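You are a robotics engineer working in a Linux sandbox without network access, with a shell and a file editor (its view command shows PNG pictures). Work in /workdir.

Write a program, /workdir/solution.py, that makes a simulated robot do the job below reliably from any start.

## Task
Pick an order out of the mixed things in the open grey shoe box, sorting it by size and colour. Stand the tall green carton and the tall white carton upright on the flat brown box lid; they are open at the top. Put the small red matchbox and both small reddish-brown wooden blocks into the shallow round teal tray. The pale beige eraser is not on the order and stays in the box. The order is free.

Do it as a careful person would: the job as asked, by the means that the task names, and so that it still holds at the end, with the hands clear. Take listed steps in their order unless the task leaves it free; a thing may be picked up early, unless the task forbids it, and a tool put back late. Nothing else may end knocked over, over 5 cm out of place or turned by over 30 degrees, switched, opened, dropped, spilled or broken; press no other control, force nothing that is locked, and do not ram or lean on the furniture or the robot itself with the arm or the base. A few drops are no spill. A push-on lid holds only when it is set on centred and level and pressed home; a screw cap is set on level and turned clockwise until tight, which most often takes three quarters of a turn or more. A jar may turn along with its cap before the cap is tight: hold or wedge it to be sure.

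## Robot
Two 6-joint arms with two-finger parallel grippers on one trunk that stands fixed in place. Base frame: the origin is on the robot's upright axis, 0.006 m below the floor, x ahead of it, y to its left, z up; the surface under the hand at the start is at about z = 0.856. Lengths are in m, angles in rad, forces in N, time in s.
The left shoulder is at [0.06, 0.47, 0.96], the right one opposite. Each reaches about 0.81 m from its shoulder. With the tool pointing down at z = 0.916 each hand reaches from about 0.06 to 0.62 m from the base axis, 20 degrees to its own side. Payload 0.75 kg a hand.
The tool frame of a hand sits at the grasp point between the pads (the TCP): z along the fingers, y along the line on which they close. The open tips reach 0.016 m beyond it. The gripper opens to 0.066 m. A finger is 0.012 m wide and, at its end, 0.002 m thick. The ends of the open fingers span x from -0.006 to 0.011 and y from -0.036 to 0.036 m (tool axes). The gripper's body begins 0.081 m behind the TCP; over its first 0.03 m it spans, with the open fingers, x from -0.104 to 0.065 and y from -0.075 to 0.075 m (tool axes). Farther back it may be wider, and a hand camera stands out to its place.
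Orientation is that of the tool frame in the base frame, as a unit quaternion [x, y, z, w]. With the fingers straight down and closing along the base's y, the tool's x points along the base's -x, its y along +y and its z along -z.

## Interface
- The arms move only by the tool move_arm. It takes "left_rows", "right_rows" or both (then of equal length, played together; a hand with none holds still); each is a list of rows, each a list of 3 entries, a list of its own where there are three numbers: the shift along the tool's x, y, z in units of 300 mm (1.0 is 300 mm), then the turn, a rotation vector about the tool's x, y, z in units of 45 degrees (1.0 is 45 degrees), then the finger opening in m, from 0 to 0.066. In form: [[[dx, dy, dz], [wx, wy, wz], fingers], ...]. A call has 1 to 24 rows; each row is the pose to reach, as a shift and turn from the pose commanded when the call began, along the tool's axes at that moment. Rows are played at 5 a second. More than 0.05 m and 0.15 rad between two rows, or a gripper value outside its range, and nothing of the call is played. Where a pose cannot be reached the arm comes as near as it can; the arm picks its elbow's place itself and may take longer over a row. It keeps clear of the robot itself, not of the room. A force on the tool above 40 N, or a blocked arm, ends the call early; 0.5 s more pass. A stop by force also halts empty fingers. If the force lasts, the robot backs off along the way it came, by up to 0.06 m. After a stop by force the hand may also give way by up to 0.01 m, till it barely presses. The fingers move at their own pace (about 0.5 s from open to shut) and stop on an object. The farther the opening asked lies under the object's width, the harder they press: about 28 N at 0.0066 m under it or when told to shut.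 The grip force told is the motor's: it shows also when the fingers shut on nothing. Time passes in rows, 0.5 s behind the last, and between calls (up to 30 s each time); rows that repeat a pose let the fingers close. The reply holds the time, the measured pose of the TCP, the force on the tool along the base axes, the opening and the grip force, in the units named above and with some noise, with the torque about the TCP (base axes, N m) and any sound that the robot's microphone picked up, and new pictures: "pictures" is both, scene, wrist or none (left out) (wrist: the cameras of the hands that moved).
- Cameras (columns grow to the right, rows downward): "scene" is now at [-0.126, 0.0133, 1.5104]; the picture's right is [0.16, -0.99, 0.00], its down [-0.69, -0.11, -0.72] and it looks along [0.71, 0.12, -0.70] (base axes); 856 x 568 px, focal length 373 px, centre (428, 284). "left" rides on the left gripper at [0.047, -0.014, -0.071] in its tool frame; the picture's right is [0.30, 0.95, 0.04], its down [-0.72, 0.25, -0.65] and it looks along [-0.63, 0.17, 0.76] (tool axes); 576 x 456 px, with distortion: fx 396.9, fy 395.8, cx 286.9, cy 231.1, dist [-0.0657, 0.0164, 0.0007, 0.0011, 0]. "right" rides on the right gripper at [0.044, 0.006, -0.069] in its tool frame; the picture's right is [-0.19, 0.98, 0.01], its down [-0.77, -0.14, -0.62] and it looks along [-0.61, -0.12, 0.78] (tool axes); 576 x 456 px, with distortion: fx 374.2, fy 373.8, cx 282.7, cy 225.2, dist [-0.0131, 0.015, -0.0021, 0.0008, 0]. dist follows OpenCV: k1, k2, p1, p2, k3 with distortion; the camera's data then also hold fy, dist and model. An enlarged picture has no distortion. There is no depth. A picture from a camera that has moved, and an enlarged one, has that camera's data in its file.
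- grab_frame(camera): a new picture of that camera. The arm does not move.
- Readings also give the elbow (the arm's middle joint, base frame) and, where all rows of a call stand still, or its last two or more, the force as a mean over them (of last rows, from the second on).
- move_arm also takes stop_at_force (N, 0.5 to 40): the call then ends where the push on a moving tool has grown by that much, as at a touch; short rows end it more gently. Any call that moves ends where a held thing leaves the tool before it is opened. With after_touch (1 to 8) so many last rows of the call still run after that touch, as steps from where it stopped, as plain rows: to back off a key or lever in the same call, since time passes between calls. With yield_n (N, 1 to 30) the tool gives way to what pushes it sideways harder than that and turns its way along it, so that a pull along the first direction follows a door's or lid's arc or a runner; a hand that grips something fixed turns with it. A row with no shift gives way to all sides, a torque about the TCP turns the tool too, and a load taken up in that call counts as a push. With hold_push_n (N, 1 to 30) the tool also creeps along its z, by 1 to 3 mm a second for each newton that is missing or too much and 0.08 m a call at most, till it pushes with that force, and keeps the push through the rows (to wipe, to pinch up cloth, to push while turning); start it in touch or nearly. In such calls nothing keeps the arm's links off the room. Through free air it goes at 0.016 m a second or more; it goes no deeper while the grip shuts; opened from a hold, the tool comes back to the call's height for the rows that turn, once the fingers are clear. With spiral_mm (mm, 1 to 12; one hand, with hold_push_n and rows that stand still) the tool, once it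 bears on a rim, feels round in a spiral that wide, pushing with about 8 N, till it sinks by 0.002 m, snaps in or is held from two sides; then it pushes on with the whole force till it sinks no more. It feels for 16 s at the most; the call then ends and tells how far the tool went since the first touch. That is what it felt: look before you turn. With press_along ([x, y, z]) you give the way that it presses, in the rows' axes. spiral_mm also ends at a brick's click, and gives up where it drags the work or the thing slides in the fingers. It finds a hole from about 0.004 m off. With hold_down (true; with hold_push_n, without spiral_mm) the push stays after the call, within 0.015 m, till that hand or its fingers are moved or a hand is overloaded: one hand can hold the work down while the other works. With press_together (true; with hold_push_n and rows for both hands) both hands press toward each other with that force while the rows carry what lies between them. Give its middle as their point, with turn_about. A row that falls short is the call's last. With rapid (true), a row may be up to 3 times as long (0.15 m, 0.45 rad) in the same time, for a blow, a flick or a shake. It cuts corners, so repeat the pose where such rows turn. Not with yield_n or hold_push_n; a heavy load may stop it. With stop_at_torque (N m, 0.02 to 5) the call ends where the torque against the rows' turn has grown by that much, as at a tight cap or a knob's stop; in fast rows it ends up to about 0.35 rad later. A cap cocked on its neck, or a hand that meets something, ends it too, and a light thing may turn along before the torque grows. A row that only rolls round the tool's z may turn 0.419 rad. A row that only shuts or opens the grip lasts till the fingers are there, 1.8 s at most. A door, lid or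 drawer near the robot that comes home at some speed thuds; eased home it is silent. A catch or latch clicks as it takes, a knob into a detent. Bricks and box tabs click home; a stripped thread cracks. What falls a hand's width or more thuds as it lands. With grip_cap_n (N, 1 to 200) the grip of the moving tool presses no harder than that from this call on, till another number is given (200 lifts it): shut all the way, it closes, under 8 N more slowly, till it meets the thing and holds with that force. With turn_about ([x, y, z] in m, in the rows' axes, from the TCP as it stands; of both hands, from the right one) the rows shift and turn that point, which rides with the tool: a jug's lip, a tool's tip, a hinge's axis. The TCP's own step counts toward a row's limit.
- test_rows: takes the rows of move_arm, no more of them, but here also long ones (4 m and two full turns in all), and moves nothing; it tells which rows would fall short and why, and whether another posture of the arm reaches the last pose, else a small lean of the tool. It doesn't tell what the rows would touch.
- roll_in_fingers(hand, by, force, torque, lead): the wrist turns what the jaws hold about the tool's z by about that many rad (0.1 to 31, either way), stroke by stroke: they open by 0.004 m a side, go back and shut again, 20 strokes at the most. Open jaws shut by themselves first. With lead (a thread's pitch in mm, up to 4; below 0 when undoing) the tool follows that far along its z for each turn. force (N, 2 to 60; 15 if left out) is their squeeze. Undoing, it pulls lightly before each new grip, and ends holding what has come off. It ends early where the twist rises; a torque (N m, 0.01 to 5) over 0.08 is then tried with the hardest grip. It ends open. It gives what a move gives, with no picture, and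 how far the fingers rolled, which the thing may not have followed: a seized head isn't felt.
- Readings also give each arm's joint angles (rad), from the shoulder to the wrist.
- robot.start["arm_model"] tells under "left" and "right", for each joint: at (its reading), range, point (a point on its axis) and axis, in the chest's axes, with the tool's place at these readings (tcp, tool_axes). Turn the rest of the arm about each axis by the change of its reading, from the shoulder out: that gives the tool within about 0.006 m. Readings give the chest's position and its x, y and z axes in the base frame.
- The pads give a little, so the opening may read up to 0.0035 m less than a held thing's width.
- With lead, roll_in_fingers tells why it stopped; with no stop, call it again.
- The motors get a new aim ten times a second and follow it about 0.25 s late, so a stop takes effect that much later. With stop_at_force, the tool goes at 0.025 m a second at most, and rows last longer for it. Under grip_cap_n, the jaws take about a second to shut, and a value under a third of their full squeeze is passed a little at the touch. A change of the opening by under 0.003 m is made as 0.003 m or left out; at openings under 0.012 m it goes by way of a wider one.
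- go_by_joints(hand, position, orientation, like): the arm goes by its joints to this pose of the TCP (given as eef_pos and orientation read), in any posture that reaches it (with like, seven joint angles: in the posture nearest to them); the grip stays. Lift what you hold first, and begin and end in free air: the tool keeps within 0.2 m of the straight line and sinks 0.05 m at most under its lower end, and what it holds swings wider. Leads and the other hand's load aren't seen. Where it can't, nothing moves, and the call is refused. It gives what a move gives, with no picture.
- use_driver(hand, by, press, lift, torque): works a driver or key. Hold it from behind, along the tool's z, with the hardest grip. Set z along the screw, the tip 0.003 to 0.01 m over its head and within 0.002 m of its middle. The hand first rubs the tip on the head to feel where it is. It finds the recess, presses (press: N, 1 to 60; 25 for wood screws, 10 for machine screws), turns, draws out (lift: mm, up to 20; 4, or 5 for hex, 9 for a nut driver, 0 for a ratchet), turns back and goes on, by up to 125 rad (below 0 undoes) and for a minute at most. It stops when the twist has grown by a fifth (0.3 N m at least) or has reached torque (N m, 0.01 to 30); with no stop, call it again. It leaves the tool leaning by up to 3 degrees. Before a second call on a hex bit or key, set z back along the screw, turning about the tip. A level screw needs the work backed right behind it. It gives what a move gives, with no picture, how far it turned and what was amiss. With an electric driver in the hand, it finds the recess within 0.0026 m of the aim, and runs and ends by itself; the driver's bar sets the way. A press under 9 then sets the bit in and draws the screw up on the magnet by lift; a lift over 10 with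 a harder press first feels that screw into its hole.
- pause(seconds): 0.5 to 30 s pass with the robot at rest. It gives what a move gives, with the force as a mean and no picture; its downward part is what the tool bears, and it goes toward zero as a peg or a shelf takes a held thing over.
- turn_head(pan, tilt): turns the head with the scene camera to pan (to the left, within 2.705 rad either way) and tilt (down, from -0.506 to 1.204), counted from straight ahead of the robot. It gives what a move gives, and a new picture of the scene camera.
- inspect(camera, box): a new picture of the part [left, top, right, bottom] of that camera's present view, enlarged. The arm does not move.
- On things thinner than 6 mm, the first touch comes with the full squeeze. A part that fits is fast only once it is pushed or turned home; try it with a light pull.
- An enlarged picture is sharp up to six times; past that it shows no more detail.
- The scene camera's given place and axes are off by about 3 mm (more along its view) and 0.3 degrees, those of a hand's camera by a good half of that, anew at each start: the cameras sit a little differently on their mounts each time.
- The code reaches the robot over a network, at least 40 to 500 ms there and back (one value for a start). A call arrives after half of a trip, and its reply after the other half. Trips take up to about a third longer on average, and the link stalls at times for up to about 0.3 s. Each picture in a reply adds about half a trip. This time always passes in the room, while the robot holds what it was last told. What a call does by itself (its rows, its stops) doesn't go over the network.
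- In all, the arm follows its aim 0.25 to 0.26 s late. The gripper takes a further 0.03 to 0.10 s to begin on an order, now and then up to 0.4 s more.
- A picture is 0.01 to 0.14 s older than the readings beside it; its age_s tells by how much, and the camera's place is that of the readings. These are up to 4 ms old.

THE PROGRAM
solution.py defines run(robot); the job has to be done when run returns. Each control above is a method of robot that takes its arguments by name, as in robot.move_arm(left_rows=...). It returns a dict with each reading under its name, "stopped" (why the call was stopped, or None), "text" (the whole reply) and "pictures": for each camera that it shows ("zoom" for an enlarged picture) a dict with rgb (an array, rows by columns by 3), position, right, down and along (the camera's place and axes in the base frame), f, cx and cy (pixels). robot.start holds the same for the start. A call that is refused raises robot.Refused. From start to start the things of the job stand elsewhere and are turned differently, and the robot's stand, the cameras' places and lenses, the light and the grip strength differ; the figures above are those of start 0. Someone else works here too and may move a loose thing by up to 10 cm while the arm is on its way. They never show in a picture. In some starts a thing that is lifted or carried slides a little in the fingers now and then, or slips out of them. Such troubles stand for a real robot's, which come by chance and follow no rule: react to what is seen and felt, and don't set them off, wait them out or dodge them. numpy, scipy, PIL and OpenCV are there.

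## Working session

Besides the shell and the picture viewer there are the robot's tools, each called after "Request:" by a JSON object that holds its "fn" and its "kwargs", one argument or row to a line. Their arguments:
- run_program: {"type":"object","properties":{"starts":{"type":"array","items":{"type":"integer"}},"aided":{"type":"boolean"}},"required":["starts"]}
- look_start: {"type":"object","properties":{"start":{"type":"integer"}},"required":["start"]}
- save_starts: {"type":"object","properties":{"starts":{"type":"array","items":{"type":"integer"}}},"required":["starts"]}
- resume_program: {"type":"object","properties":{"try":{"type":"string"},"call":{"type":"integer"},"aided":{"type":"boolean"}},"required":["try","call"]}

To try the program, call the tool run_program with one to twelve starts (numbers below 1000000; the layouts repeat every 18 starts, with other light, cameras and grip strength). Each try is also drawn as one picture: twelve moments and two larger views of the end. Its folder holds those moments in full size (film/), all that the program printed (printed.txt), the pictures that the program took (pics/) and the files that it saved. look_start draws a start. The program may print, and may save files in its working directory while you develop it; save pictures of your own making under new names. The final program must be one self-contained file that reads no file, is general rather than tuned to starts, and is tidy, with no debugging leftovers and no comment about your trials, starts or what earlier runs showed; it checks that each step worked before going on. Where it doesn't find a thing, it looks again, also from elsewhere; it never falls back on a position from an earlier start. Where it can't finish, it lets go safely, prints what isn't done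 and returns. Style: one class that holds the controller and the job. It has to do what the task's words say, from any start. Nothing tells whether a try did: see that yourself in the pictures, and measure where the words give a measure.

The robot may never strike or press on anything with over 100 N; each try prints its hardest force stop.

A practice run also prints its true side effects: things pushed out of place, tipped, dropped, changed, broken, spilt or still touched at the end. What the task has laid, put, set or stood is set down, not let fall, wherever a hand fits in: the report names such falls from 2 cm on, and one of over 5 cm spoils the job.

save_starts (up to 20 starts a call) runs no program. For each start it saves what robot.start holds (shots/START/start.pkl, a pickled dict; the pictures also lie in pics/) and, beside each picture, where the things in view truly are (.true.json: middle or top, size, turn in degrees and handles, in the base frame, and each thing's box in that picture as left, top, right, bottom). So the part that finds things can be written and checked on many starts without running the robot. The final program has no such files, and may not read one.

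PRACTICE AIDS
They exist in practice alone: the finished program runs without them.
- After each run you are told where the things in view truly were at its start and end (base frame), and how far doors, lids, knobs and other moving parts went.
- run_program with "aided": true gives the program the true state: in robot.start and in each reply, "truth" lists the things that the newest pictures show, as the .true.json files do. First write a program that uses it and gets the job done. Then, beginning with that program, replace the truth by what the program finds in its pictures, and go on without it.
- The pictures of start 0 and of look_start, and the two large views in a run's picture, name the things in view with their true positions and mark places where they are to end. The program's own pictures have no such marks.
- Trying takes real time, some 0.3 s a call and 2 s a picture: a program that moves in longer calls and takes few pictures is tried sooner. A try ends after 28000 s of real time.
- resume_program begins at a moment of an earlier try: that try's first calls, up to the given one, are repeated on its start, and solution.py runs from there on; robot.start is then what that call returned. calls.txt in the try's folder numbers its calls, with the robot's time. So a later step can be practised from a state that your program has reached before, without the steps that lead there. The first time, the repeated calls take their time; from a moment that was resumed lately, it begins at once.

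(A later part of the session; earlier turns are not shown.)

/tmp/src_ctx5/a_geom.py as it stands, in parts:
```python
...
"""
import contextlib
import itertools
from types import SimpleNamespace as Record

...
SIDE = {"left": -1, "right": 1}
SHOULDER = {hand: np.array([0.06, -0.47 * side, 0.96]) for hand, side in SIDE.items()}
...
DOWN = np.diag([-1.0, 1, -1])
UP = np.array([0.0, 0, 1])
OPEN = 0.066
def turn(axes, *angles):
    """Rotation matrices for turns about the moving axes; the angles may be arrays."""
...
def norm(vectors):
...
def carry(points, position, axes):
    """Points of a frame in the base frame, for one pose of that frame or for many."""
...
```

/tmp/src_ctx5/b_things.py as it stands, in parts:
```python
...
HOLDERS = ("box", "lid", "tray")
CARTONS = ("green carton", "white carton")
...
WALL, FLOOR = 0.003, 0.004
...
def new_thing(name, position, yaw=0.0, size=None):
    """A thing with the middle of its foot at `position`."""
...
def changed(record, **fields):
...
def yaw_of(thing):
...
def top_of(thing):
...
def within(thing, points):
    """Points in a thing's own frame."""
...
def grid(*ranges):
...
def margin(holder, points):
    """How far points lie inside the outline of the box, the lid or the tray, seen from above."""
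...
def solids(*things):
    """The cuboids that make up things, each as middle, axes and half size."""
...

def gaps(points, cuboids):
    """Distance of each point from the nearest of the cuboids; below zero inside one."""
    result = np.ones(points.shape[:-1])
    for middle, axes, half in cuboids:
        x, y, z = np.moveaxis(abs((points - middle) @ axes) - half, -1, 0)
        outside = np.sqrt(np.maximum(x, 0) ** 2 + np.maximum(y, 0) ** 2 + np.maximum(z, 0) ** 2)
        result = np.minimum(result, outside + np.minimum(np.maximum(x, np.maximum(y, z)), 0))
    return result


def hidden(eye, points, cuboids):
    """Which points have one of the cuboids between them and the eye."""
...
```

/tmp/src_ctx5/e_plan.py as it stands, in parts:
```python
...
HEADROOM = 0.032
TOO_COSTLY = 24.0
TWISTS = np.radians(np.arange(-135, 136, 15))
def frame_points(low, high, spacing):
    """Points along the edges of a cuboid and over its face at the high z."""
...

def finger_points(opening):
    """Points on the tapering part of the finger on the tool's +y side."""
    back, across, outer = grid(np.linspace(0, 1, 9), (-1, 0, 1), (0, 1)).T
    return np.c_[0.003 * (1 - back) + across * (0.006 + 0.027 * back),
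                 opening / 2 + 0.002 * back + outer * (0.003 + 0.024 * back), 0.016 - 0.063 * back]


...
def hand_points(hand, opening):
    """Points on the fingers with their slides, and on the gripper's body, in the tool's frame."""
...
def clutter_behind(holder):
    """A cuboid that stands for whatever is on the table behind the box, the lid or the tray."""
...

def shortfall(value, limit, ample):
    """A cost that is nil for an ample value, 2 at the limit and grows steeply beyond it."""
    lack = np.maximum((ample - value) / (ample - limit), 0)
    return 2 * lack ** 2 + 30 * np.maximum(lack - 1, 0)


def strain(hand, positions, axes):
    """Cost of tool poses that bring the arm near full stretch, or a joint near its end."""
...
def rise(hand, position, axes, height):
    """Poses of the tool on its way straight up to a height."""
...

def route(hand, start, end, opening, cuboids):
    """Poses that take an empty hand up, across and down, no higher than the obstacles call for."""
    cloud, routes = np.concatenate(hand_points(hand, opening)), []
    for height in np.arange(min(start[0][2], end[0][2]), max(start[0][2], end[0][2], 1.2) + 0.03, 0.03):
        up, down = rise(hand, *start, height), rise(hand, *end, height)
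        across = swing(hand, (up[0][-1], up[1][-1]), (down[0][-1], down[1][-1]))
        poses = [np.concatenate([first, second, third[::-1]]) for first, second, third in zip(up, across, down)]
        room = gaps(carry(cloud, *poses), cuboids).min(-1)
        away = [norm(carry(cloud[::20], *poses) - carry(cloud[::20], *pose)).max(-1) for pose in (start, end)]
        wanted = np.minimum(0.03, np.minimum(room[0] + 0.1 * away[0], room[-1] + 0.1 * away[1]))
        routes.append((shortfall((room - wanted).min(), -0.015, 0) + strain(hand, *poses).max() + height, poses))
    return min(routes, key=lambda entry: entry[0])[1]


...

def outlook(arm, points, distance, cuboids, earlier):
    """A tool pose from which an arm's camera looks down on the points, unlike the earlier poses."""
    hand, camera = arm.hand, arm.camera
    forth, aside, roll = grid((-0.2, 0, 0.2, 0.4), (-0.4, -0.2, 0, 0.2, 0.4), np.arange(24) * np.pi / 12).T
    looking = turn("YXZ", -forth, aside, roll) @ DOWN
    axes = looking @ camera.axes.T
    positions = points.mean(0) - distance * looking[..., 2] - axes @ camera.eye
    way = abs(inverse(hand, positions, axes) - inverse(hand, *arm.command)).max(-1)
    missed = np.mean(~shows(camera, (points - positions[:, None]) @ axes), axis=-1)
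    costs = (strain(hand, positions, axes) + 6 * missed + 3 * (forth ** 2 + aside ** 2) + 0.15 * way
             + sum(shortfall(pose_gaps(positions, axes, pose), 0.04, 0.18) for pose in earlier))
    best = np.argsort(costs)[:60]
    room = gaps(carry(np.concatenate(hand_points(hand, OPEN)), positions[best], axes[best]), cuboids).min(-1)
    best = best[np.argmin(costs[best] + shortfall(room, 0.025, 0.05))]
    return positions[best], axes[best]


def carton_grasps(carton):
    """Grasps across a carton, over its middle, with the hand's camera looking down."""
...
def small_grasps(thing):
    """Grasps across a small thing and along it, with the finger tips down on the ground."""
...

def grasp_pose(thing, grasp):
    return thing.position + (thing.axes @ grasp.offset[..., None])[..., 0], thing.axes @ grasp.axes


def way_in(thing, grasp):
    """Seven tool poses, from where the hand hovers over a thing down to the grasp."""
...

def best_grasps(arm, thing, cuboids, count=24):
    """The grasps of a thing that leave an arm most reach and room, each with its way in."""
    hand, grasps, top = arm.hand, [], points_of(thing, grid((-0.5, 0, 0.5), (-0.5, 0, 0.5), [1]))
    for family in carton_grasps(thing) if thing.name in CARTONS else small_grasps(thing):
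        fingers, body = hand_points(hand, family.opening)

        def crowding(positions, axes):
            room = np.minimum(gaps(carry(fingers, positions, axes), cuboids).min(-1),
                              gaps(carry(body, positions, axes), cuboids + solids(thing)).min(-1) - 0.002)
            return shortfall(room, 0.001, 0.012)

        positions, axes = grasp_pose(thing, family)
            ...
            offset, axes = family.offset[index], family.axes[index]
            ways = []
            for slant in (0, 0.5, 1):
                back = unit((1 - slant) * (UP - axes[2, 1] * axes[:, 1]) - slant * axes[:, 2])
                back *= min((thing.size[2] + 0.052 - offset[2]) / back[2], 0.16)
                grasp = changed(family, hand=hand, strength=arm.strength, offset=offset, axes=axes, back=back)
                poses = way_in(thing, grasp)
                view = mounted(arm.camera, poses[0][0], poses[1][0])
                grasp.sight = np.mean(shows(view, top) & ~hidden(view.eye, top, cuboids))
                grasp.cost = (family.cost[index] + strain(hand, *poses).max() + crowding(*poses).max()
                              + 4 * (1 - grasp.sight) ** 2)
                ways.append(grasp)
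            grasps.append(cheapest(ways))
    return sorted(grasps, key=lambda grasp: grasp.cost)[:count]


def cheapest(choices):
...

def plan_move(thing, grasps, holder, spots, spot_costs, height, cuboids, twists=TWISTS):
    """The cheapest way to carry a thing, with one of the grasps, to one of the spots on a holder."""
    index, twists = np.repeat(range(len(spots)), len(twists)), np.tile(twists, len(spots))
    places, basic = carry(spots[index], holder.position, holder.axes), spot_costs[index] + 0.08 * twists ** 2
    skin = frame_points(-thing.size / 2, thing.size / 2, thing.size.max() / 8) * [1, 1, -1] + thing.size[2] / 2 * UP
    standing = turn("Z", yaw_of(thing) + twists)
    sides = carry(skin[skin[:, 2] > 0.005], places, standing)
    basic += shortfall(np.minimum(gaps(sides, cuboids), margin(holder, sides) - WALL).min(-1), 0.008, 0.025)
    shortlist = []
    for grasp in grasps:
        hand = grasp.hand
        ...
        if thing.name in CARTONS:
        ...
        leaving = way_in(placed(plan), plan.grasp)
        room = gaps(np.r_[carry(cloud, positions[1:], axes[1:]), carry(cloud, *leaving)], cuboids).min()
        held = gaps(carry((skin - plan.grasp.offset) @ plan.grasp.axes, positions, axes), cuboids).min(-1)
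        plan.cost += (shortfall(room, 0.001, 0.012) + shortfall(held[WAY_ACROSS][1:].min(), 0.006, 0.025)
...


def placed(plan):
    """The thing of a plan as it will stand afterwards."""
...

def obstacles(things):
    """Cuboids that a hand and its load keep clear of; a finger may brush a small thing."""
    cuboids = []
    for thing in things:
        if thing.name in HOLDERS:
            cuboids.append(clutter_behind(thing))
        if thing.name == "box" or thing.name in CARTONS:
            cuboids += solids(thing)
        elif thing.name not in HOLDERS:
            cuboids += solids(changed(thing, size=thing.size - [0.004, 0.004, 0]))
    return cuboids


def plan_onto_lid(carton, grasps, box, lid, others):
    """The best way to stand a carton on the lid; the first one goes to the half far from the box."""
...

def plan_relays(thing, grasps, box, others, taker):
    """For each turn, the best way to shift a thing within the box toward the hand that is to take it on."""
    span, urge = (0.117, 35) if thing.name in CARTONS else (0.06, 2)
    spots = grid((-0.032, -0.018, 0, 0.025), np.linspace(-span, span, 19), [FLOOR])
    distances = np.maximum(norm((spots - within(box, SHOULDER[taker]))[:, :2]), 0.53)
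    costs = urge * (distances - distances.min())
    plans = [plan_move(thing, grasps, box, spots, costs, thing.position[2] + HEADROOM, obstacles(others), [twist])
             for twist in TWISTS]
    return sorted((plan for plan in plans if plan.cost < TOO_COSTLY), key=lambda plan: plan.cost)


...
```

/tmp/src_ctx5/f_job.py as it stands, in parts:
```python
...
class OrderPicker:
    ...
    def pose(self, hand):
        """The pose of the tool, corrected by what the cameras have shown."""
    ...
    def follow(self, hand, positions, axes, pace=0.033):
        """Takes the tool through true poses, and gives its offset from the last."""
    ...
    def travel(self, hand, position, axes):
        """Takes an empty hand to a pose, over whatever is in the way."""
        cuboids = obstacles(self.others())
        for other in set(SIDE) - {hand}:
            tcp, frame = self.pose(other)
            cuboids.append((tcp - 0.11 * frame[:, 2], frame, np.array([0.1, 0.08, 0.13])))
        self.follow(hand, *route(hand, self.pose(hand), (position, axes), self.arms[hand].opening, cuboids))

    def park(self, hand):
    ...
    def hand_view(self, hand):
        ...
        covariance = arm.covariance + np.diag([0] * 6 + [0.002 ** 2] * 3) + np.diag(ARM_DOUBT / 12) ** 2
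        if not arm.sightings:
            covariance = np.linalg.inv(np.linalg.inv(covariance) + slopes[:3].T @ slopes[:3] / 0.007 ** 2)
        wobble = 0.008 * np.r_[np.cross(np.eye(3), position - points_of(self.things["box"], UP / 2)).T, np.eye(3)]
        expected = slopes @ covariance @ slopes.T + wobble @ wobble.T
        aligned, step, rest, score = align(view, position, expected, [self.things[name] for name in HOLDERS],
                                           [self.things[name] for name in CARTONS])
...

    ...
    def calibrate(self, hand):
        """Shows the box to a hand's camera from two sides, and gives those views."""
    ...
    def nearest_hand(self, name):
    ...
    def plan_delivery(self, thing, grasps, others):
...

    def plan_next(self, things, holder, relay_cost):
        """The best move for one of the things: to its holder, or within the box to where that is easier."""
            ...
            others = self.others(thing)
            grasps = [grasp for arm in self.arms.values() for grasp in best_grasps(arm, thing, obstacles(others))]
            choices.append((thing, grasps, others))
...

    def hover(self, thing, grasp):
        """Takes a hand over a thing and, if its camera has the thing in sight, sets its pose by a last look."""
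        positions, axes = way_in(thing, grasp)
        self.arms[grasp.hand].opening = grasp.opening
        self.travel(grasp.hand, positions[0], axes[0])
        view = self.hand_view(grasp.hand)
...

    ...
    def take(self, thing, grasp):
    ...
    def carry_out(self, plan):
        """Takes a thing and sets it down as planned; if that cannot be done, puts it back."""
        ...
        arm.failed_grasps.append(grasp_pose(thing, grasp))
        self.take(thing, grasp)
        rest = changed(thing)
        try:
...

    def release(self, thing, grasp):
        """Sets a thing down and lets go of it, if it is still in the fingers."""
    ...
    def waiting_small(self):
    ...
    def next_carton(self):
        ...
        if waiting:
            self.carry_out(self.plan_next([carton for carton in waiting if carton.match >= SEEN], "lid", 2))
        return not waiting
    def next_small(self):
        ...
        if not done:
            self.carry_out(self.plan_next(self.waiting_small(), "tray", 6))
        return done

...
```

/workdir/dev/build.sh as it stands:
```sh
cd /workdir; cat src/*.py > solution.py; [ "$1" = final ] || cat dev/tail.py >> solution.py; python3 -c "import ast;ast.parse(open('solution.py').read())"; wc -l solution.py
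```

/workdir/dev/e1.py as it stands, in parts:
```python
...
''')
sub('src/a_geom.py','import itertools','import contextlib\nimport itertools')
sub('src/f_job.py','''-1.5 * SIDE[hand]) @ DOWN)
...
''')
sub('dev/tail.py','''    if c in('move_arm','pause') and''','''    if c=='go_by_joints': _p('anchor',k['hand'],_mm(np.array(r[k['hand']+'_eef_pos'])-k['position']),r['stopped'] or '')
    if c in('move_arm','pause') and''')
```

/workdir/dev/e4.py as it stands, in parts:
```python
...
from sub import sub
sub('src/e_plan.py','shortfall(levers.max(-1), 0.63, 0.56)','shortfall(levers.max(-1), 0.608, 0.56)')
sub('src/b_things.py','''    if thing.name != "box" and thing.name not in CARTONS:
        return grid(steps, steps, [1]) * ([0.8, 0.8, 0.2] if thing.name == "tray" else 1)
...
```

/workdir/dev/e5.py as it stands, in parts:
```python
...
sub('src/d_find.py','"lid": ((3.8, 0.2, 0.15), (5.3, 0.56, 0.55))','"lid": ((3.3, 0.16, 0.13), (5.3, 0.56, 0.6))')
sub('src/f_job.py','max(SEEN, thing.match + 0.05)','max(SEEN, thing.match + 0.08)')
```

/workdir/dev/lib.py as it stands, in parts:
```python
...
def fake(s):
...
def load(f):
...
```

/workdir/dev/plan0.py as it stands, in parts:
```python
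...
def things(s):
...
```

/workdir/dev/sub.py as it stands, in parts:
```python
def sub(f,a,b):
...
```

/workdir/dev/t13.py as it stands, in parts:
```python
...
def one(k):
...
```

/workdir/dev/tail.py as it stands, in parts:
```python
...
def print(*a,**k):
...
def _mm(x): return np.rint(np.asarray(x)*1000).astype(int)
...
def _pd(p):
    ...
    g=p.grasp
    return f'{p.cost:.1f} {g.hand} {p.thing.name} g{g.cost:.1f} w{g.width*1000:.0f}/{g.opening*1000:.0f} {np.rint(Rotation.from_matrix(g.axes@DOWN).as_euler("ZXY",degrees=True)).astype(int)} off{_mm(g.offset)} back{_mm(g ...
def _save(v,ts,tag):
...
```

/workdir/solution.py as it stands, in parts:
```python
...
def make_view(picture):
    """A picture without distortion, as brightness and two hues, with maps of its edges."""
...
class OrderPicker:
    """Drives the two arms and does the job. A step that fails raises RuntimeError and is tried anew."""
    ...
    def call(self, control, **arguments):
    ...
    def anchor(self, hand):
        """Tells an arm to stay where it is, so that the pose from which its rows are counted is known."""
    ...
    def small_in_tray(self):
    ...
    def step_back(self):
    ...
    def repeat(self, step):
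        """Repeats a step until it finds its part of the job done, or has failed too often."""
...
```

```bash
cd /workdir
cat > /tmp/ed.py <<'E'
import sys; sys.path.insert(0,'dev')
from sub import sub
P='src/e_plan.py'; J='src/f_job.py'
sub(P,'''def obstacles(things):
    """Cuboids that a hand and its load keep clear of; a finger may brush a small thing."""
    cuboids = []
    for thing in things:
        if thing.name in HOLDERS:
            cuboids.append(clutter_behind(thing))
        if thing.name == "box" or thing.name in CARTONS:
            cuboids += solids(thing)
        elif thing.name not in HOLDERS:
            cuboids += solids(changed(thing, size=thing.size - [0.004, 0.004, 0]))
    return cuboids


''','')
sub(P,'''def shortfall(value''','''def clearance(points, things):
    """How far a body, given by its points in one pose or many, stays clear of the things.

    It has to be wholly inside the box or wholly outside it, and may brush a small thing.
    """
    cuboids, room = [], 1.0
    for thing in things:
        if thing.name in HOLDERS:
            cuboids.append(clutter_behind(thing))
        else:
            cuboids += solids(changed(thing, size=thing.size - 0.004 * (thing.size.max() < 0.1) * (1 - UP)))
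        if thing.name == "box":
            inward, above = margin(thing, points), points[..., 2] - top_of(thing)
            room = np.maximum(beyond(inward - WALL, above).min(-1), beyond(-inward, above).min(-1))
    return np.minimum(room, gaps(points, cuboids).min(-1))


def shortfall(value''')
sub('src/b_things.py','''def gaps(points, cuboids):
    """Distance of each point from the nearest of the cuboids; below zero inside one."""
    result = np.ones(points.shape[:-1])
    for middle, axes, half in cuboids:
        x, y, z = np.moveaxis(abs((points - middle) @ axes) - half, -1, 0)
        outside = np.sqrt(np.maximum(x, 0) ** 2 + np.maximum(y, 0) ** 2 + np.maximum(z, 0) ** 2)
        result = np.minimum(result, outside + np.minimum(np.maximum(x, np.maximum(y, z)), 0))
    return result
''','''def beyond(*offsets):
    """Distance from a body, given the offsets from its faces; below zero inside it."""
    outside = np.sqrt(sum(np.maximum(offset, 0) ** 2 for offset in offsets))
    return outside + np.minimum(functools.reduce(np.maximum, offsets), 0)


def gaps(points, cuboids):
    """Distance of each point from the nearest of the cuboids."""
    result = np.ones(points.shape[:-1])
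    for middle, axes, half in cuboids:
        result = np.minimum(result, beyond(*np.moveaxis(abs((points - middle) @ axes) - half, -1, 0)))
    return result
''')
sub('src/a_geom.py','import contextlib\n','import contextlib\nimport functools\n')
sub(P,'def route(hand, start, end, opening, cuboids):','def route(hand, start, end, opening, things):')
sub(P,'room = gaps(carry(cloud, *poses), cuboids).min(-1)','room = clearance(carry(cloud, *poses), things)')
sub(P,'def outlook(arm, points, distance, cuboids, earlier):','def outlook(arm, points, distance, things, earlier):')
sub(P,'room = gaps(carry(np.concatenate(hand_points(hand, OPEN)), positions[best], axes[best]), cuboids).min(-1)','room = clearance(carry(np.concatenate(hand_points(hand, OPEN)), positions[best], axes[best]), things)')
sub(P,'''def best_grasps(arm, thing, cuboids, count=24):
    """The grasps of a thing that leave an arm most reach and room, each with its way in."""
''','''def best_grasps(arm, thing, others, families=None, count=24):
    """The grasps of a thing that leave an arm most reach and room, each with its way in."""
''')
sub(P,'for family in carton_grasps(thing) if thing.name in CARTONS else small_grasps(thing):','for family in families or (carton_grasps if thing.name in CARTONS else small_grasps)(thing):')
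sub(P,'''            room = np.minimum(gaps(carry(fingers, positions, axes), cuboids).min(-1),
                              gaps(carry(body, positions, axes), cuboids + solids(thing)).min(-1) - 0.002)
''','''            room = np.minimum(clearance(carry(fingers, positions, axes), others),
                              clearance(carry(body, positions, axes), others + [thing]) - 0.002)
''')
sub(P,'~hidden(view.eye, top, cuboids))','~hidden(view.eye, top, solids(*others)))')
sub(P,'def plan_move(thing, grasps, holder, spots, spot_costs, height, cuboids, twists=TWISTS):','def plan_move(thing, grasps, holder, spots, spot_costs, height, others, twists=TWISTS):')
sub(P,'np.minimum(gaps(sides, cuboids), margin(holder, sides) - WALL).min(-1), 0.008','np.minimum(clearance(sides, others), margin(holder, sides).min(-1) - WALL), 0.008')
sub(P,'room = gaps(np.r_[carry(cloud, positions[1:], axes[1:]), carry(cloud, *leaving)], cuboids).min()','room = clearance(np.r_[carry(cloud, positions[1:], axes[1:]), carry(cloud, *leaving)], others).min()')
sub(P,'held = gaps(carry((skin - plan.grasp.offset) @ plan.grasp.axes, positions, axes), cuboids).min(-1)','held = clearance(carry((skin - plan.grasp.offset) @ plan.grasp.axes, positions, axes), others)')
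sub(P,'    skin = frame_points(-thing.size / 2, thing.size / 2, thing.size.max() / 8) * [1, 1, -1] + thing.size[2] / 2 * UP\n    standing = turn("Z", yaw_of(thing) + twists)\n','    skin, standing = skin_of(thing), turn("Z", yaw_of(thing) + twists)\n')
sub(P,'''def finger_points(''','''def skin_of(thing):
    """Points along a thing's edges and over its underside, in its own frame."""
    return frame_points(-thing.size / 2, thing.size / 2, thing.size.max() / 8) * [1, 1, -1] + thing.size[2] / 2 * UP


def finger_points(''')
s=open(P).read().replace('obstacles(others)','others'); open(P,'w').write(s)
sub(P,'''def grasp_pose(''','''def touches(thing):
    """Ways to set the tips of the shut fingers on the middle of a small thing, in the form of grasps."""
    way, tilt, roll = np.radians(grid(range(0, 360, 15), range(-48, 49, 8), range(-36, 37, 6))).T
    axes = turn("ZXY", way, roll, tilt) @ DOWN
    tips = [0.003, 0, 0.016] - np.clip(0.04 * axes[:, 2], -0.006, 0.006) * [1, 0.5, 0]
    offsets = thing.size[2] * UP - (axes @ tips[..., None])[..., 0]
    return [Record(offset=offsets, axes=axes, cost=1.5 * (tilt ** 2 + roll ** 2), opening=0.0, width=0.0)]


def grasp_pose(''')
sub(P,'''def plan_relays(thing, grasps, box, others, taker):
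    """For each turn, the best way to shift a thing within the box toward the hand that is to take it on."""
    span, urge = (0.117, 35) if thing.name in CARTONS else (0.06, 2)
    spots = grid((-0.032, -0.018, 0, 0.025), np.linspace(-span, span, 19), [FLOOR])
    distances = np.maximum(norm((spots - within(box, SHOULDER[taker]))[:, :2]), 0.53)
    costs = urge * (distances - distances.min())
    plans = [plan_move(thing, grasps, box, spots, costs, thing.position[2] + HEADROOM, others, [twist])
             for twist in TWISTS]
    return sorted((plan for plan in plans if plan.cost < TOO_COSTLY), key=lambda plan: plan.cost)
''','''def plan_relays(carton, grasps, box, others, taker):
    """For each turn, the best way to shift a carton within the box toward the hand that is to take it on."""
    spots = grid((-0.032, -0.018, 0, 0.025), np.linspace(-0.117, 0.117, 19), [FLOOR])
    distances = np.maximum(norm((spots - within(box, SHOULDER[taker]))[:, :2]), 0.53)
    costs = 35 * (distances - distances.min())
    return [plan_move(carton, grasps, box, spots, costs, carton.position[2] + HEADROOM, others, [twist])
            for twist in TWISTS]


def plan_drags(thing, grasps, box, others):
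    """For each direction, the best way to drag a small thing to a roomier place in the box."""
    lengths, skin, plans = np.linspace(0, 0.08, 9), skin_of(thing), []
    for direction in turn("Z", np.arange(16) * np.pi / 8)[:, 0]:
        trials = changed(thing, position=thing.position + lengths[:, None] * direction)
        room = clearance(carry(skin, trials.position, thing.axes), others)
        basic = (shortfall(np.minimum.accumulate(room) - min(room[0], 0.008), -0.004, 0) + 5 * lengths
                 + shortfall(room, 0.008, 0.025) + shortfall(margin(box, trials.position), 0.04, 0.08)
                 + shortfall(lengths, 0.02, 0.03))
        ways = []
        for grasp in grasps:
            poses, cloud = grasp_pose(trials, grasp), np.concatenate(hand_points(grasp.hand, 0))
            costs = strain(grasp.hand, *poses) + shortfall(clearance(carry(cloud, *poses), others), 0.001, 0.012)
            costs = basic + grasp.cost + np.maximum.accumulate(costs) - costs[0]
            ways.append(Record(thing=thing, grasp=grasp, place=trials.position[costs.argmin()], twist=0.0,
                               cost=costs.min()))
        plans.append(cheapest(ways))
    return plans
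''')
sub(J,'''        cuboids = obstacles(self.others())
        for other in set(SIDE) - {hand}:
            tcp, frame = self.pose(other)
            cuboids.append((tcp - 0.11 * frame[:, 2], frame, np.array([0.1, 0.08, 0.13])))
        self.follow(hand, *route(hand, self.pose(hand), (position, axes), self.arms[hand].opening, cuboids))
''','''        things = self.others()
        for other in set(SIDE) - {hand}:
            tcp, frame = self.pose(other)
            things.append(changed(new_thing("hand", tcp - 0.24 * frame[:, 2], size=(0.2, 0.16, 0.26)), axes=frame))
        self.follow(hand, *route(hand, self.pose(hand), (position, axes), self.arms[hand].opening, things))
''')
sub(J,'obstacles(self.others())','self.others()')
a=open(J).read(); i=a.index('    def plan_next('); j=a.index('    def hover(')
a=a[:i]+'''    def plan_shifts(self, thing, grasps, others, taker):
        """Ways to move a thing within the box: a carton is lifted, and a small thing is dragged."""
        if thing.name in CARTONS:
            return plan_relays(thing, grasps, self.things["box"], others, taker.hand)
        grasps = [grasp for arm in self.arms.values() for grasp in best_grasps(arm, thing, others, touches(thing))]
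        return plan_drags(thing, grasps, self.things["box"], others)

    def plan_next(self, things, holder):
        """The best move for one of the things: to its holder, or within the box to where that is easier."""
        taker, choices = self.arms[self.nearest_hand(holder)], []
        for thing in things:
            others = self.others(thing)
            grasps = [grasp for arm in self.arms.values() for grasp in best_grasps(arm, thing, others)]
            choices.append((thing, grasps, others))
        best = cheapest(self.plan_delivery(*choice) for choice in choices)
        if best.cost < DETOUR + 1:
            return best
        for thing, grasps, others in choices:
            for shift in sorted(self.plan_shifts(thing, grasps, others, taker), key=lambda plan: plan.cost):
                if shift.cost + DETOUR + 0.5 < min(best.cost, TOO_COSTLY):
                    onward = best_grasps(taker, placed(shift), others)
                    shift.cost += DETOUR + self.plan_delivery(placed(shift), onward, others).cost
                    best = cheapest([best, shift])
        if best.cost > TOO_COSTLY:
            raise RuntimeError(f"nothing is found that a hand can take to the {holder}")
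        return best

'''+a[j:]; open(J,'w').write(a)
sub(P,'TOO_COSTLY = 24.0','DETOUR, TOO_COSTLY = 2.0, 24.0')
sub(J,'"lid", 2))','"lid"))')
sub(J,'''            self.carry_out(self.plan_next(self.waiting_small(), "tray", 6))
''','''            plan = self.plan_next(self.waiting_small(), "tray")
            (self.carry_out if plan.grasp.opening else self.drag(plan))
'''.replace('(self.carry_out if plan.grasp.opening else self.drag(plan))','(self.carry_out if plan.grasp.opening else self.drag)(plan)'))
sub(J,'''        if not arm.sightings:
            self.calibrate(arm.hand)
        arm.failed_grasps.append(grasp_pose(thing, grasp))
        self.take(thing, grasp)
''','''        self.take(thing, grasp)
''')
sub(J,'''        positions, axes = way_in(thing, grasp)
        self.arms[grasp.hand].opening = grasp.opening
        self.travel(''','''        arm, (positions, axes) = self.arms[grasp.hand], way_in(thing, grasp)
        if not arm.sightings:
            self.calibrate(arm.hand)
        arm.failed_grasps.append(grasp_pose(thing, grasp))
        arm.opening = grasp.opening
        self.travel(''')
sub(J,'''    def release(self''','''    def drag(self, plan):
        """Presses the tips of the shut fingers lightly on a small thing and draws it along."""
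        thing, grasp, hand = plan.thing, plan.grasp, plan.grasp.hand
        self.hover(thing, grasp)
        position, axes = grasp_pose(thing, grasp)
        try:
            for height in np.arange(0.012, -0.02, -0.004):
                if self.follow(hand, position + height * UP, axes, 0.006)[2] > 0.005:
                    break
            way = np.linspace(0, 1, 6)[:, None] * (plan.place - thing.position)
            self.follow(hand, position + height * UP + way, axes, 0.005)
            thing.position = plan.place
        finally:
            self.follow(hand, *rise(hand, *self.pose(hand), position[2] + 0.04), 0.01)

    def release(self''')
sub('dev/tail.py',"{p.holder.name}","{getattr(getattr(p,\"holder\",0),\"name\",\"DRAG\")}")
E
python /tmp/ed.py; grep -n "obstacles" src/*.py dev/*.py | grep -v solution_ | cut -c1-150; sed -i 's/obstacles(\(o\|others\))/\1/g' dev/t8.py dev/t9.py dev/t13.py; cat dev/t8.py dev/t9.py
cat > dev/t16.py <<'E'
exec(open('/workdir/dev/lib.py').read())
exec(open('/workdir/dev/tail.py').read().split('def _mm(x)')[1].join(['def _mm(x)','']).split('def _save')[0])
for f,p,y in (('d182_right',[.332,-.088,.854],78),('d182_right',[.317,-.087,.854],84)):
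    v,d=load(f'/workdir/runs/018_start1016/{f}.pkl'); me=fake(8); me.things=d.things
    t=new_thing('matchbox',p,np.radians(y),[.054,.031,.014]); me.small=d.small+[t,new_thing('eraser',[.444,-.111,.854],np.radians(84))]
    t0=time.time(); o=me.others(t); G=best_grasps(me.arms['right'],t,o); print(_pd(me.plan_delivery(t,G,o)),time.time()-t0)
    print(_pd(me.plan_next([t],'tray')),time.time()-t0)
E
python dev/t16.py
```

```text
src/e_plan.py:121:    """Poses that take an empty hand up, across and down, no higher than the obstacles call for."""
dev/e1.py:46:    plans = [plan_move(thing, grasps, box, spots, costs, thing.position[2] + HEADROOM, obstacles(others), [twist])
dev/e1.py:51:    plans = [plan_move(thing, grasps, box, spots, costs, thing.position[2] + lift, obstacles(others), [twist])
dev/exp_stall.py:24:        gs=best_grasps(arm,t,obstacles(s.others(t)),200)
dev/sol_v2.py:692:    """Poses that take an empty hand up, across and down, no higher than the obstacles call for."""
dev/sol_v2.py:863:def obstacles(things):
dev/sol_v2.py:884:    return plan_move(carton, grasps, lid, spots, costs, top_of(box) + HEADROOM, obstacles(others))
dev/sol_v2.py:892:    plans = [plan_move(thing, grasps, box, spots, costs, thing.position[2] + HEADROOM, obstacles(others), [twist])
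dev/sol_v2.py:902:    return plan_move(thing, grasps, tray, spots, costs, top_of(box) + HEADROOM, obstacles(others))
dev/sol_v2.py:1035:        cuboids = obstacles(self.others())
dev/sol_v2.py:1101:        earlier.append(outlook(self.arms[hand], points, distance, obstacles(self.others()), earlier))
dev/sol_v2.py:1239:            grasps = [grasp for arm in self.arms.values() for grasp in best_grasps(arm, thing, obstacles(others))]
dev/sol_v2.py:1245:                    onward = best_grasps(taker, placed(relay), obstacles(others))
dev/t10.py:10:    gs=[g for a in me.arms.values() for g in best_grasps(a,t,obstacles(o))]
dev/t10.py:13:        on=best_grasps(me.arms['left'],placed(r),obstacles(o))
dev/t12.py:21:T('route',lambda:route('right',me.pose('right'),(np.array([.4,-.1,1.0]),DOWN),OPEN,obstacles(me.others())))
dev/t12.py:22:T('outlook',lambda:outlook(me.arms['right'],corners(me.things['box']),.3,obstacles(me.others()),[]))
dev/t13.py:15:    o=me.others(t); G=best_grasps(me.arms['right'],t,obstacles(o))
dev/t9.py:12:        G=best_grasps(me.arms[h],t,obstacles(o)); c.append(cheapest(G).cost)
exec(open('/workdir/dev/lib.py').read())
from multiprocessing import Pool
def one(s):
    me=fake(s); me.small=[]; out=f'{s:2d}'; t0=time.time()
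    for k in range(6):
        w=me.waiting_cartons()
        if not w: break
        try: p=me.plan_next(w,"lid",2)
        except RuntimeError: out+=' NONE'; break
        g=p.grasp; P,A=carrying_path(p.thing,g,p.place,p.twist,p.height); q=inverse(g.hand,P,A); L=lever(g.hand,P,A)
        e=np.rint(Rotation.from_matrix(g.axes@DOWN).as_euler("ZXY",degrees=True)).astype(int)
        out+=f' | {g.hand[0]} {p.thing.name[0]}>{p.holder.name[0]} c{p.cost:.1f} t{e[2]},{e[1]} tw{np.degrees(p.twist):.0f} el{q[:,2].min():.2f} L{mm(L[0])},{mm((L[:-1]*(np.diff(q[:,1])<-.003)).max())},{mm(L.max())}'
        me.things[p.thing.name]=placed(p)
    return out+f' {time.time()-t0:.0f}s'
with Pool(2) as P:
    for r in P.imap(one,[int(a) for a in sys.argv[1:]] or range(18)): print(r)
exec(open('/workdir/dev/lib.py').read())
from multiprocessing import Pool
def one(k):
    rng=np.random.default_rng(k); me=fake(k%18); box,lid=me.things['box'],me.things['lid']
    for n,y in zip(CARTONS,(.06,-.06)): me.things[n]=changed(me.things[n],position=lid.position+[0,y,.035])
    er=[t for t in me.small if t.name=='eraser']
    while 1:
        t=new_thing(rng.choice(SMALL),points_of(box,np.array([[*rng.uniform(-.5,.5,2),0]]))[0]+FLOOR*UP,rng.uniform(0,np.pi))
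        if margin(box,corners(t)).min()>.004 and gaps(corners(t),solids(*er)).min()>.003 and has_room(t,er): break
    me.small=er+[t]; o=me.others(t); c=[]
    for h in ('right','left'):
        G=best_grasps(me.arms[h],t,o); c.append(cheapest(G).cost)
        if h=='right': c.append(me.plan_delivery(t,G,o).cost)
    return k,t.name,mm(t.position[:2]),mm(within(box,t.position)[:2]),int(np.degrees(yaw_of(t)-yaw_of(box))),int(1000*margin(box,corners(t)).min()),np.array(c)
with Pool(2) as P: R=P.map(one,range(108))
c=np.array([r[-1] for r in R]); print([(x,(c[:,1]>x).mean().round(2),(np.minimum(c[:,1],c[:,2])>x).mean().round(2)) for x in (2,4,6,10)])
for r in R:
    if r[-1][1]>5: print(*r)
none 1.1058967113494873
4.5 left matchbox g1.2 w0/0 [120  24 -32] off[ 5  2 32] back[ 25 -13  34] -> DRAG[374 -46 854] tw0 7.56076717376709
none 1.1080236434936523
5.5 left matchbox g2.1 w0/0 [120  24 -48] off[ 7 -3 31] back[ 35 -29  35] -> DRAG[366 -38 854] tw0 8.710564613342285
```

```bash
cd /workdir && sed -i 's/plan_next(w,"lid",2)/plan_next(w,"lid")/' dev/t8.py && OMP_NUM_THREADS=1 python dev/t8.py
cat > dev/mkresume.py <<'E'
import sys,pickle,base64
d=pickle.load(open(sys.argv[1],'rb')); b=base64.b64encode(pickle.dumps((d['things'],d['errors']))).decode()
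open('/workdir/solution.py','a').write(f'''
def _work(s):
    s.things,E=_pk.loads(__import__("base64").b64decode("{b}"))
    for h,a in s.arms.items(): a.errors,a.sightings=E[h],5; a.covariance=a.covariance/9; s.anchor(h)
    s.scene=make_view(s.call("turn_head",pan=-.05,tilt=.85)["pictures"]["scene"])
    s.step_back(); s.repeat(s.next_small); print(len(s.small_in_tray()),"in tray")
OrderPicker.work=_work
_run=run
def run(robot):
    robot.start["pictures"]={{h:robot.grab_frame(camera=h)["pictures"][h] for h in SIDE}}
    _run(robot)
''')
E
bash dev/build.sh; python dev/mkresume.py runs/018_start1016/d180_scene.pkl
```

```text
 0 | l g>l c3.3 t12,3 tw15 el1.13 L494,494,494 | l w>l c0.5 t48,0 tw0 el1.18 L524,524,524 12s
 1 | l g>l c0.7 t36,0 tw15 el1.21 L461,461,461 | l w>l c0.5 t42,0 tw0 el1.16 L527,527,527 4s
 2 | l g>l c1.2 t42,0 tw0 el1.15 L543,543,543 | r w>b c3.7 t36,0 tw0 el1.29 L468,468,508 | l w>l c0.7 t60,0 tw0 el1.17 L550,550,550 8s
 3 | l g>l c0.7 t42,0 tw0 el1.15 L545,545,545 | r w>b c4.0 t30,0 tw15 el1.18 L467,467,519 | l w>l c1.1 t54,0 tw0 el1.14 L556,556,556 11s
 4 | l g>l c4.6 t42,3 tw0 el1.08 L529,529,529 | r w>b c3.7 t42,0 tw0 el1.27 L509,509,544 | l w>l c0.6 t60,0 tw0 el1.17 L536,536,536 17s
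 5 | l g>l c1.0 t12,0 tw0 el1.14 L481,481,481 | l w>l c0.6 t48,0 tw0 el1.15 L546,546,546 4s
 6 | l g>l c2.6 t42,3 tw0 el1.13 L526,526,526 | r w>b c3.8 t30,0 tw0 el1.21 L504,504,524 | l w>l c0.6 t48,0 tw0 el1.15 L536,536,536 10s
 7 | l g>l c0.7 t36,0 tw0 el1.14 L512,512,512 | r w>b c3.0 t42,0 tw0 el1.23 L467,467,517 | l w>l c0.4 t36,0 tw0 el1.16 L521,521,521 10s
 8 | l g>l c0.6 t36,0 tw30 el1.20 L467,467,467 | l w>l c0.3 t42,0 tw15 el1.24 L515,515,515 2s
 9 | l g>l c0.5 t30,0 tw0 el1.19 L451,451,451 | l w>l c0.6 t48,0 tw0 el1.14 L532,532,532 4s
10 | l g>l c2.0 t30,3 tw0 el1.14 L522,522,522 | r w>b c3.4 t54,0 tw15 el1.21 L524,524,557 | l w>l c0.5 t42,0 tw0 el1.16 L522,522,522 10s
11 | l g>l c0.9 t66,0 tw0 el1.17 L551,551,551 | r w>b c4.5 t36,0 tw-30 el1.21 L466,466,509 | l w>l c1.2 t60,0 tw15 el1.18 L558,558,558 8s
12 | l g>l c0.4 t36,0 tw0 el1.16 L505,505,505 | r w>b c2.7 t24,0 tw0 el1.20 L469,469,518 | l w>l c0.4 t42,0 tw0 el1.17 L519,519,519 8s
13 | l g>l c0.7 t30,0 tw15 el1.14 L516,516,516 | l w>l c2.3 t54,3 tw15 el1.17 L563,563,563 3s
14 | l g>l c0.5 t42,0 tw0 el1.16 L542,542,542 | r w>b c3.9 t24,0 tw0 el1.19 L469,469,512 | l w>l c1.2 t54,0 tw0 el1.17 L556,556,556 9s
15 | l g>l c0.3 t12,0 tw15 el1.15 L442,442,442 | l w>l c0.2 t24,0 tw0 el1.16 L489,489,489 3s
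16 | l g>l c0.6 t36,0 tw0 el1.15 L533,533,533 | r w>b c3.9 t36,0 tw-15 el1.14 L513,513,541 | l w>l c0.3 t36,0 tw0 el1.16 L539,539,539 8s
17 | l g>l c1.5 t60,0 tw0 el1.18 L561,561,561 | r w>l c1.9 t60,0 tw30 el1.18 L408,408,576 3s
1630 solution.py
```

Request:
{"fn": "resume_program", "kwargs": {
  "try": "018_start1016",
  "call": 178
}}

```text
start 1016: the program ran to its end; ended at 588 s after 60 calls; force stops 4, the hardest at 40 N; side effects: none; picture: runs/019_start1016/film.png
truly, at the start (base frame, m): pasta box middle [0.42, 0.125, 0.952], turned -13.0 degrees; box lid middle [0.442, 0.354, 0.864], turned -94.0 degrees; fragrant rice box middle [0.414, 0.048, 0.929], turned 160.0 degrees; matchbox middle [0.355, -0.018, 0.857], turned 78.0 degrees; teal lid top [0.397, -0.364, 0.85], turned -175.0 degrees; cedar block middle [0.412, -0.036, 0.86], turned -158.0 degrees; cedar block middle [0.484, -0.017, 0.86], turned 123.0 degrees; shoe box middle [0.41, 0.01, 0.906], turned -96.0 degrees; suede eraser middle [0.443, -0.114, 0.86], turned -96.0 degrees; left table drawer middle [0.485, 0.182, 0.746], slid to 0.0 (shut 0.0, open 0.32); tub lid middle [0.397, -0.364, 0.857], turned -175.0 degrees; left sneaker's shoelace middle [0.689, 0.066, 0.874]; lace end middle [0.686, -0.095, 0.903]
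truly, at the end (base frame, m): pasta box middle [0.449, 0.409, 0.982], turned 17.0 degrees; box lid middle [0.443, 0.354, 0.864], turned -94.0 degrees; fragrant rice box middle [0.441, 0.265, 0.959], turned 175.0 degrees; matchbox middle [0.313, -0.089, 0.857], turned 84.0 degrees; teal lid top [0.397, -0.364, 0.85], turned -175.0 degrees; cedar block middle [0.443, -0.364, 0.86], turned -127.0 degrees; cedar block middle [0.382, -0.328, 0.86], turned 84.0 degrees; shoe box middle [0.408, 0.011, 0.906], turned -96.0 degrees; suede eraser middle [0.441, -0.113, 0.86], turned -96.0 degrees; tub lid middle [0.397, -0.364, 0.857], turned -175.0 degrees; left table drawer middle [0.485, 0.182, 0.746], slid to 0.0 (shut 0.0, open 0.32); left sneaker's shoelace middle [0.689, 0.066, 0.874]; fork middle [0.602, -0.346, 0.868], turned 85.0 degrees; left-foot mesh trainer middle [0.748, -0.083, 0.9], turned -101.0 degrees; right table drawer middle [0.427, -0.417, 0.746], slid to 0.0 (shut 0.0, open 0.32); right sneaker's shoelace middle [0.798, 0.006, 0.867]
truly, parts that move: left table drawer slides from 0 (shut) to 320 (open) mm: 0 at the start, 0 to 0 on the way, 0 at the end; right table drawer slides from 0 (shut) to 320 (open) mm: 0 at the start, 0 to 0 on the way, 0 at the end; shoe tongue turns from 0 (shut) to 60 (open) degrees: -1.1 at the start, -1.1 to 0 on the way, -1.1 at the end; left eyelet flap turns from 0 (shut) to 95 (open) degrees: -0.6 at the start, -0.6 to -0.6 on the way, -0.6 at the end; right eyelet flap turns from 0 (shut) to 95 (open) degrees: -0.4 at the start, -0.4 to -0.4 on the way, -0.4 at the end; shoe tongue turns from 0 (shut) to 60 (open) degrees: -1.1 at the start, -1.1 to -1.1 on the way, -1.1 at the end; shoe tongue turns from 0 (shut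) to 60 (open) degrees: -0.3 at the start, -0.3 to -0.3 on the way, -0.3 at the end; shoe tongue turns from 0 (shut) to 60 (open) degrees: -1.1 at the start, -1.1 to -1.1 on the way, -1.1 at the end
[32] Setback: the matchbox is not where it was
[49] Setback: move_arm was refused: row 1 steps farther than a row can; nothing moved
[49] Setback: move_arm was refused: row 1 steps farther than a row can; nothing moved
[52] Setback: move_arm was refused: row 1 steps farther than a row can; nothing moved
[52] Setback: move_arm was refused: row 1 steps farther than a row can; nothing moved
[52] 2 in tray
```

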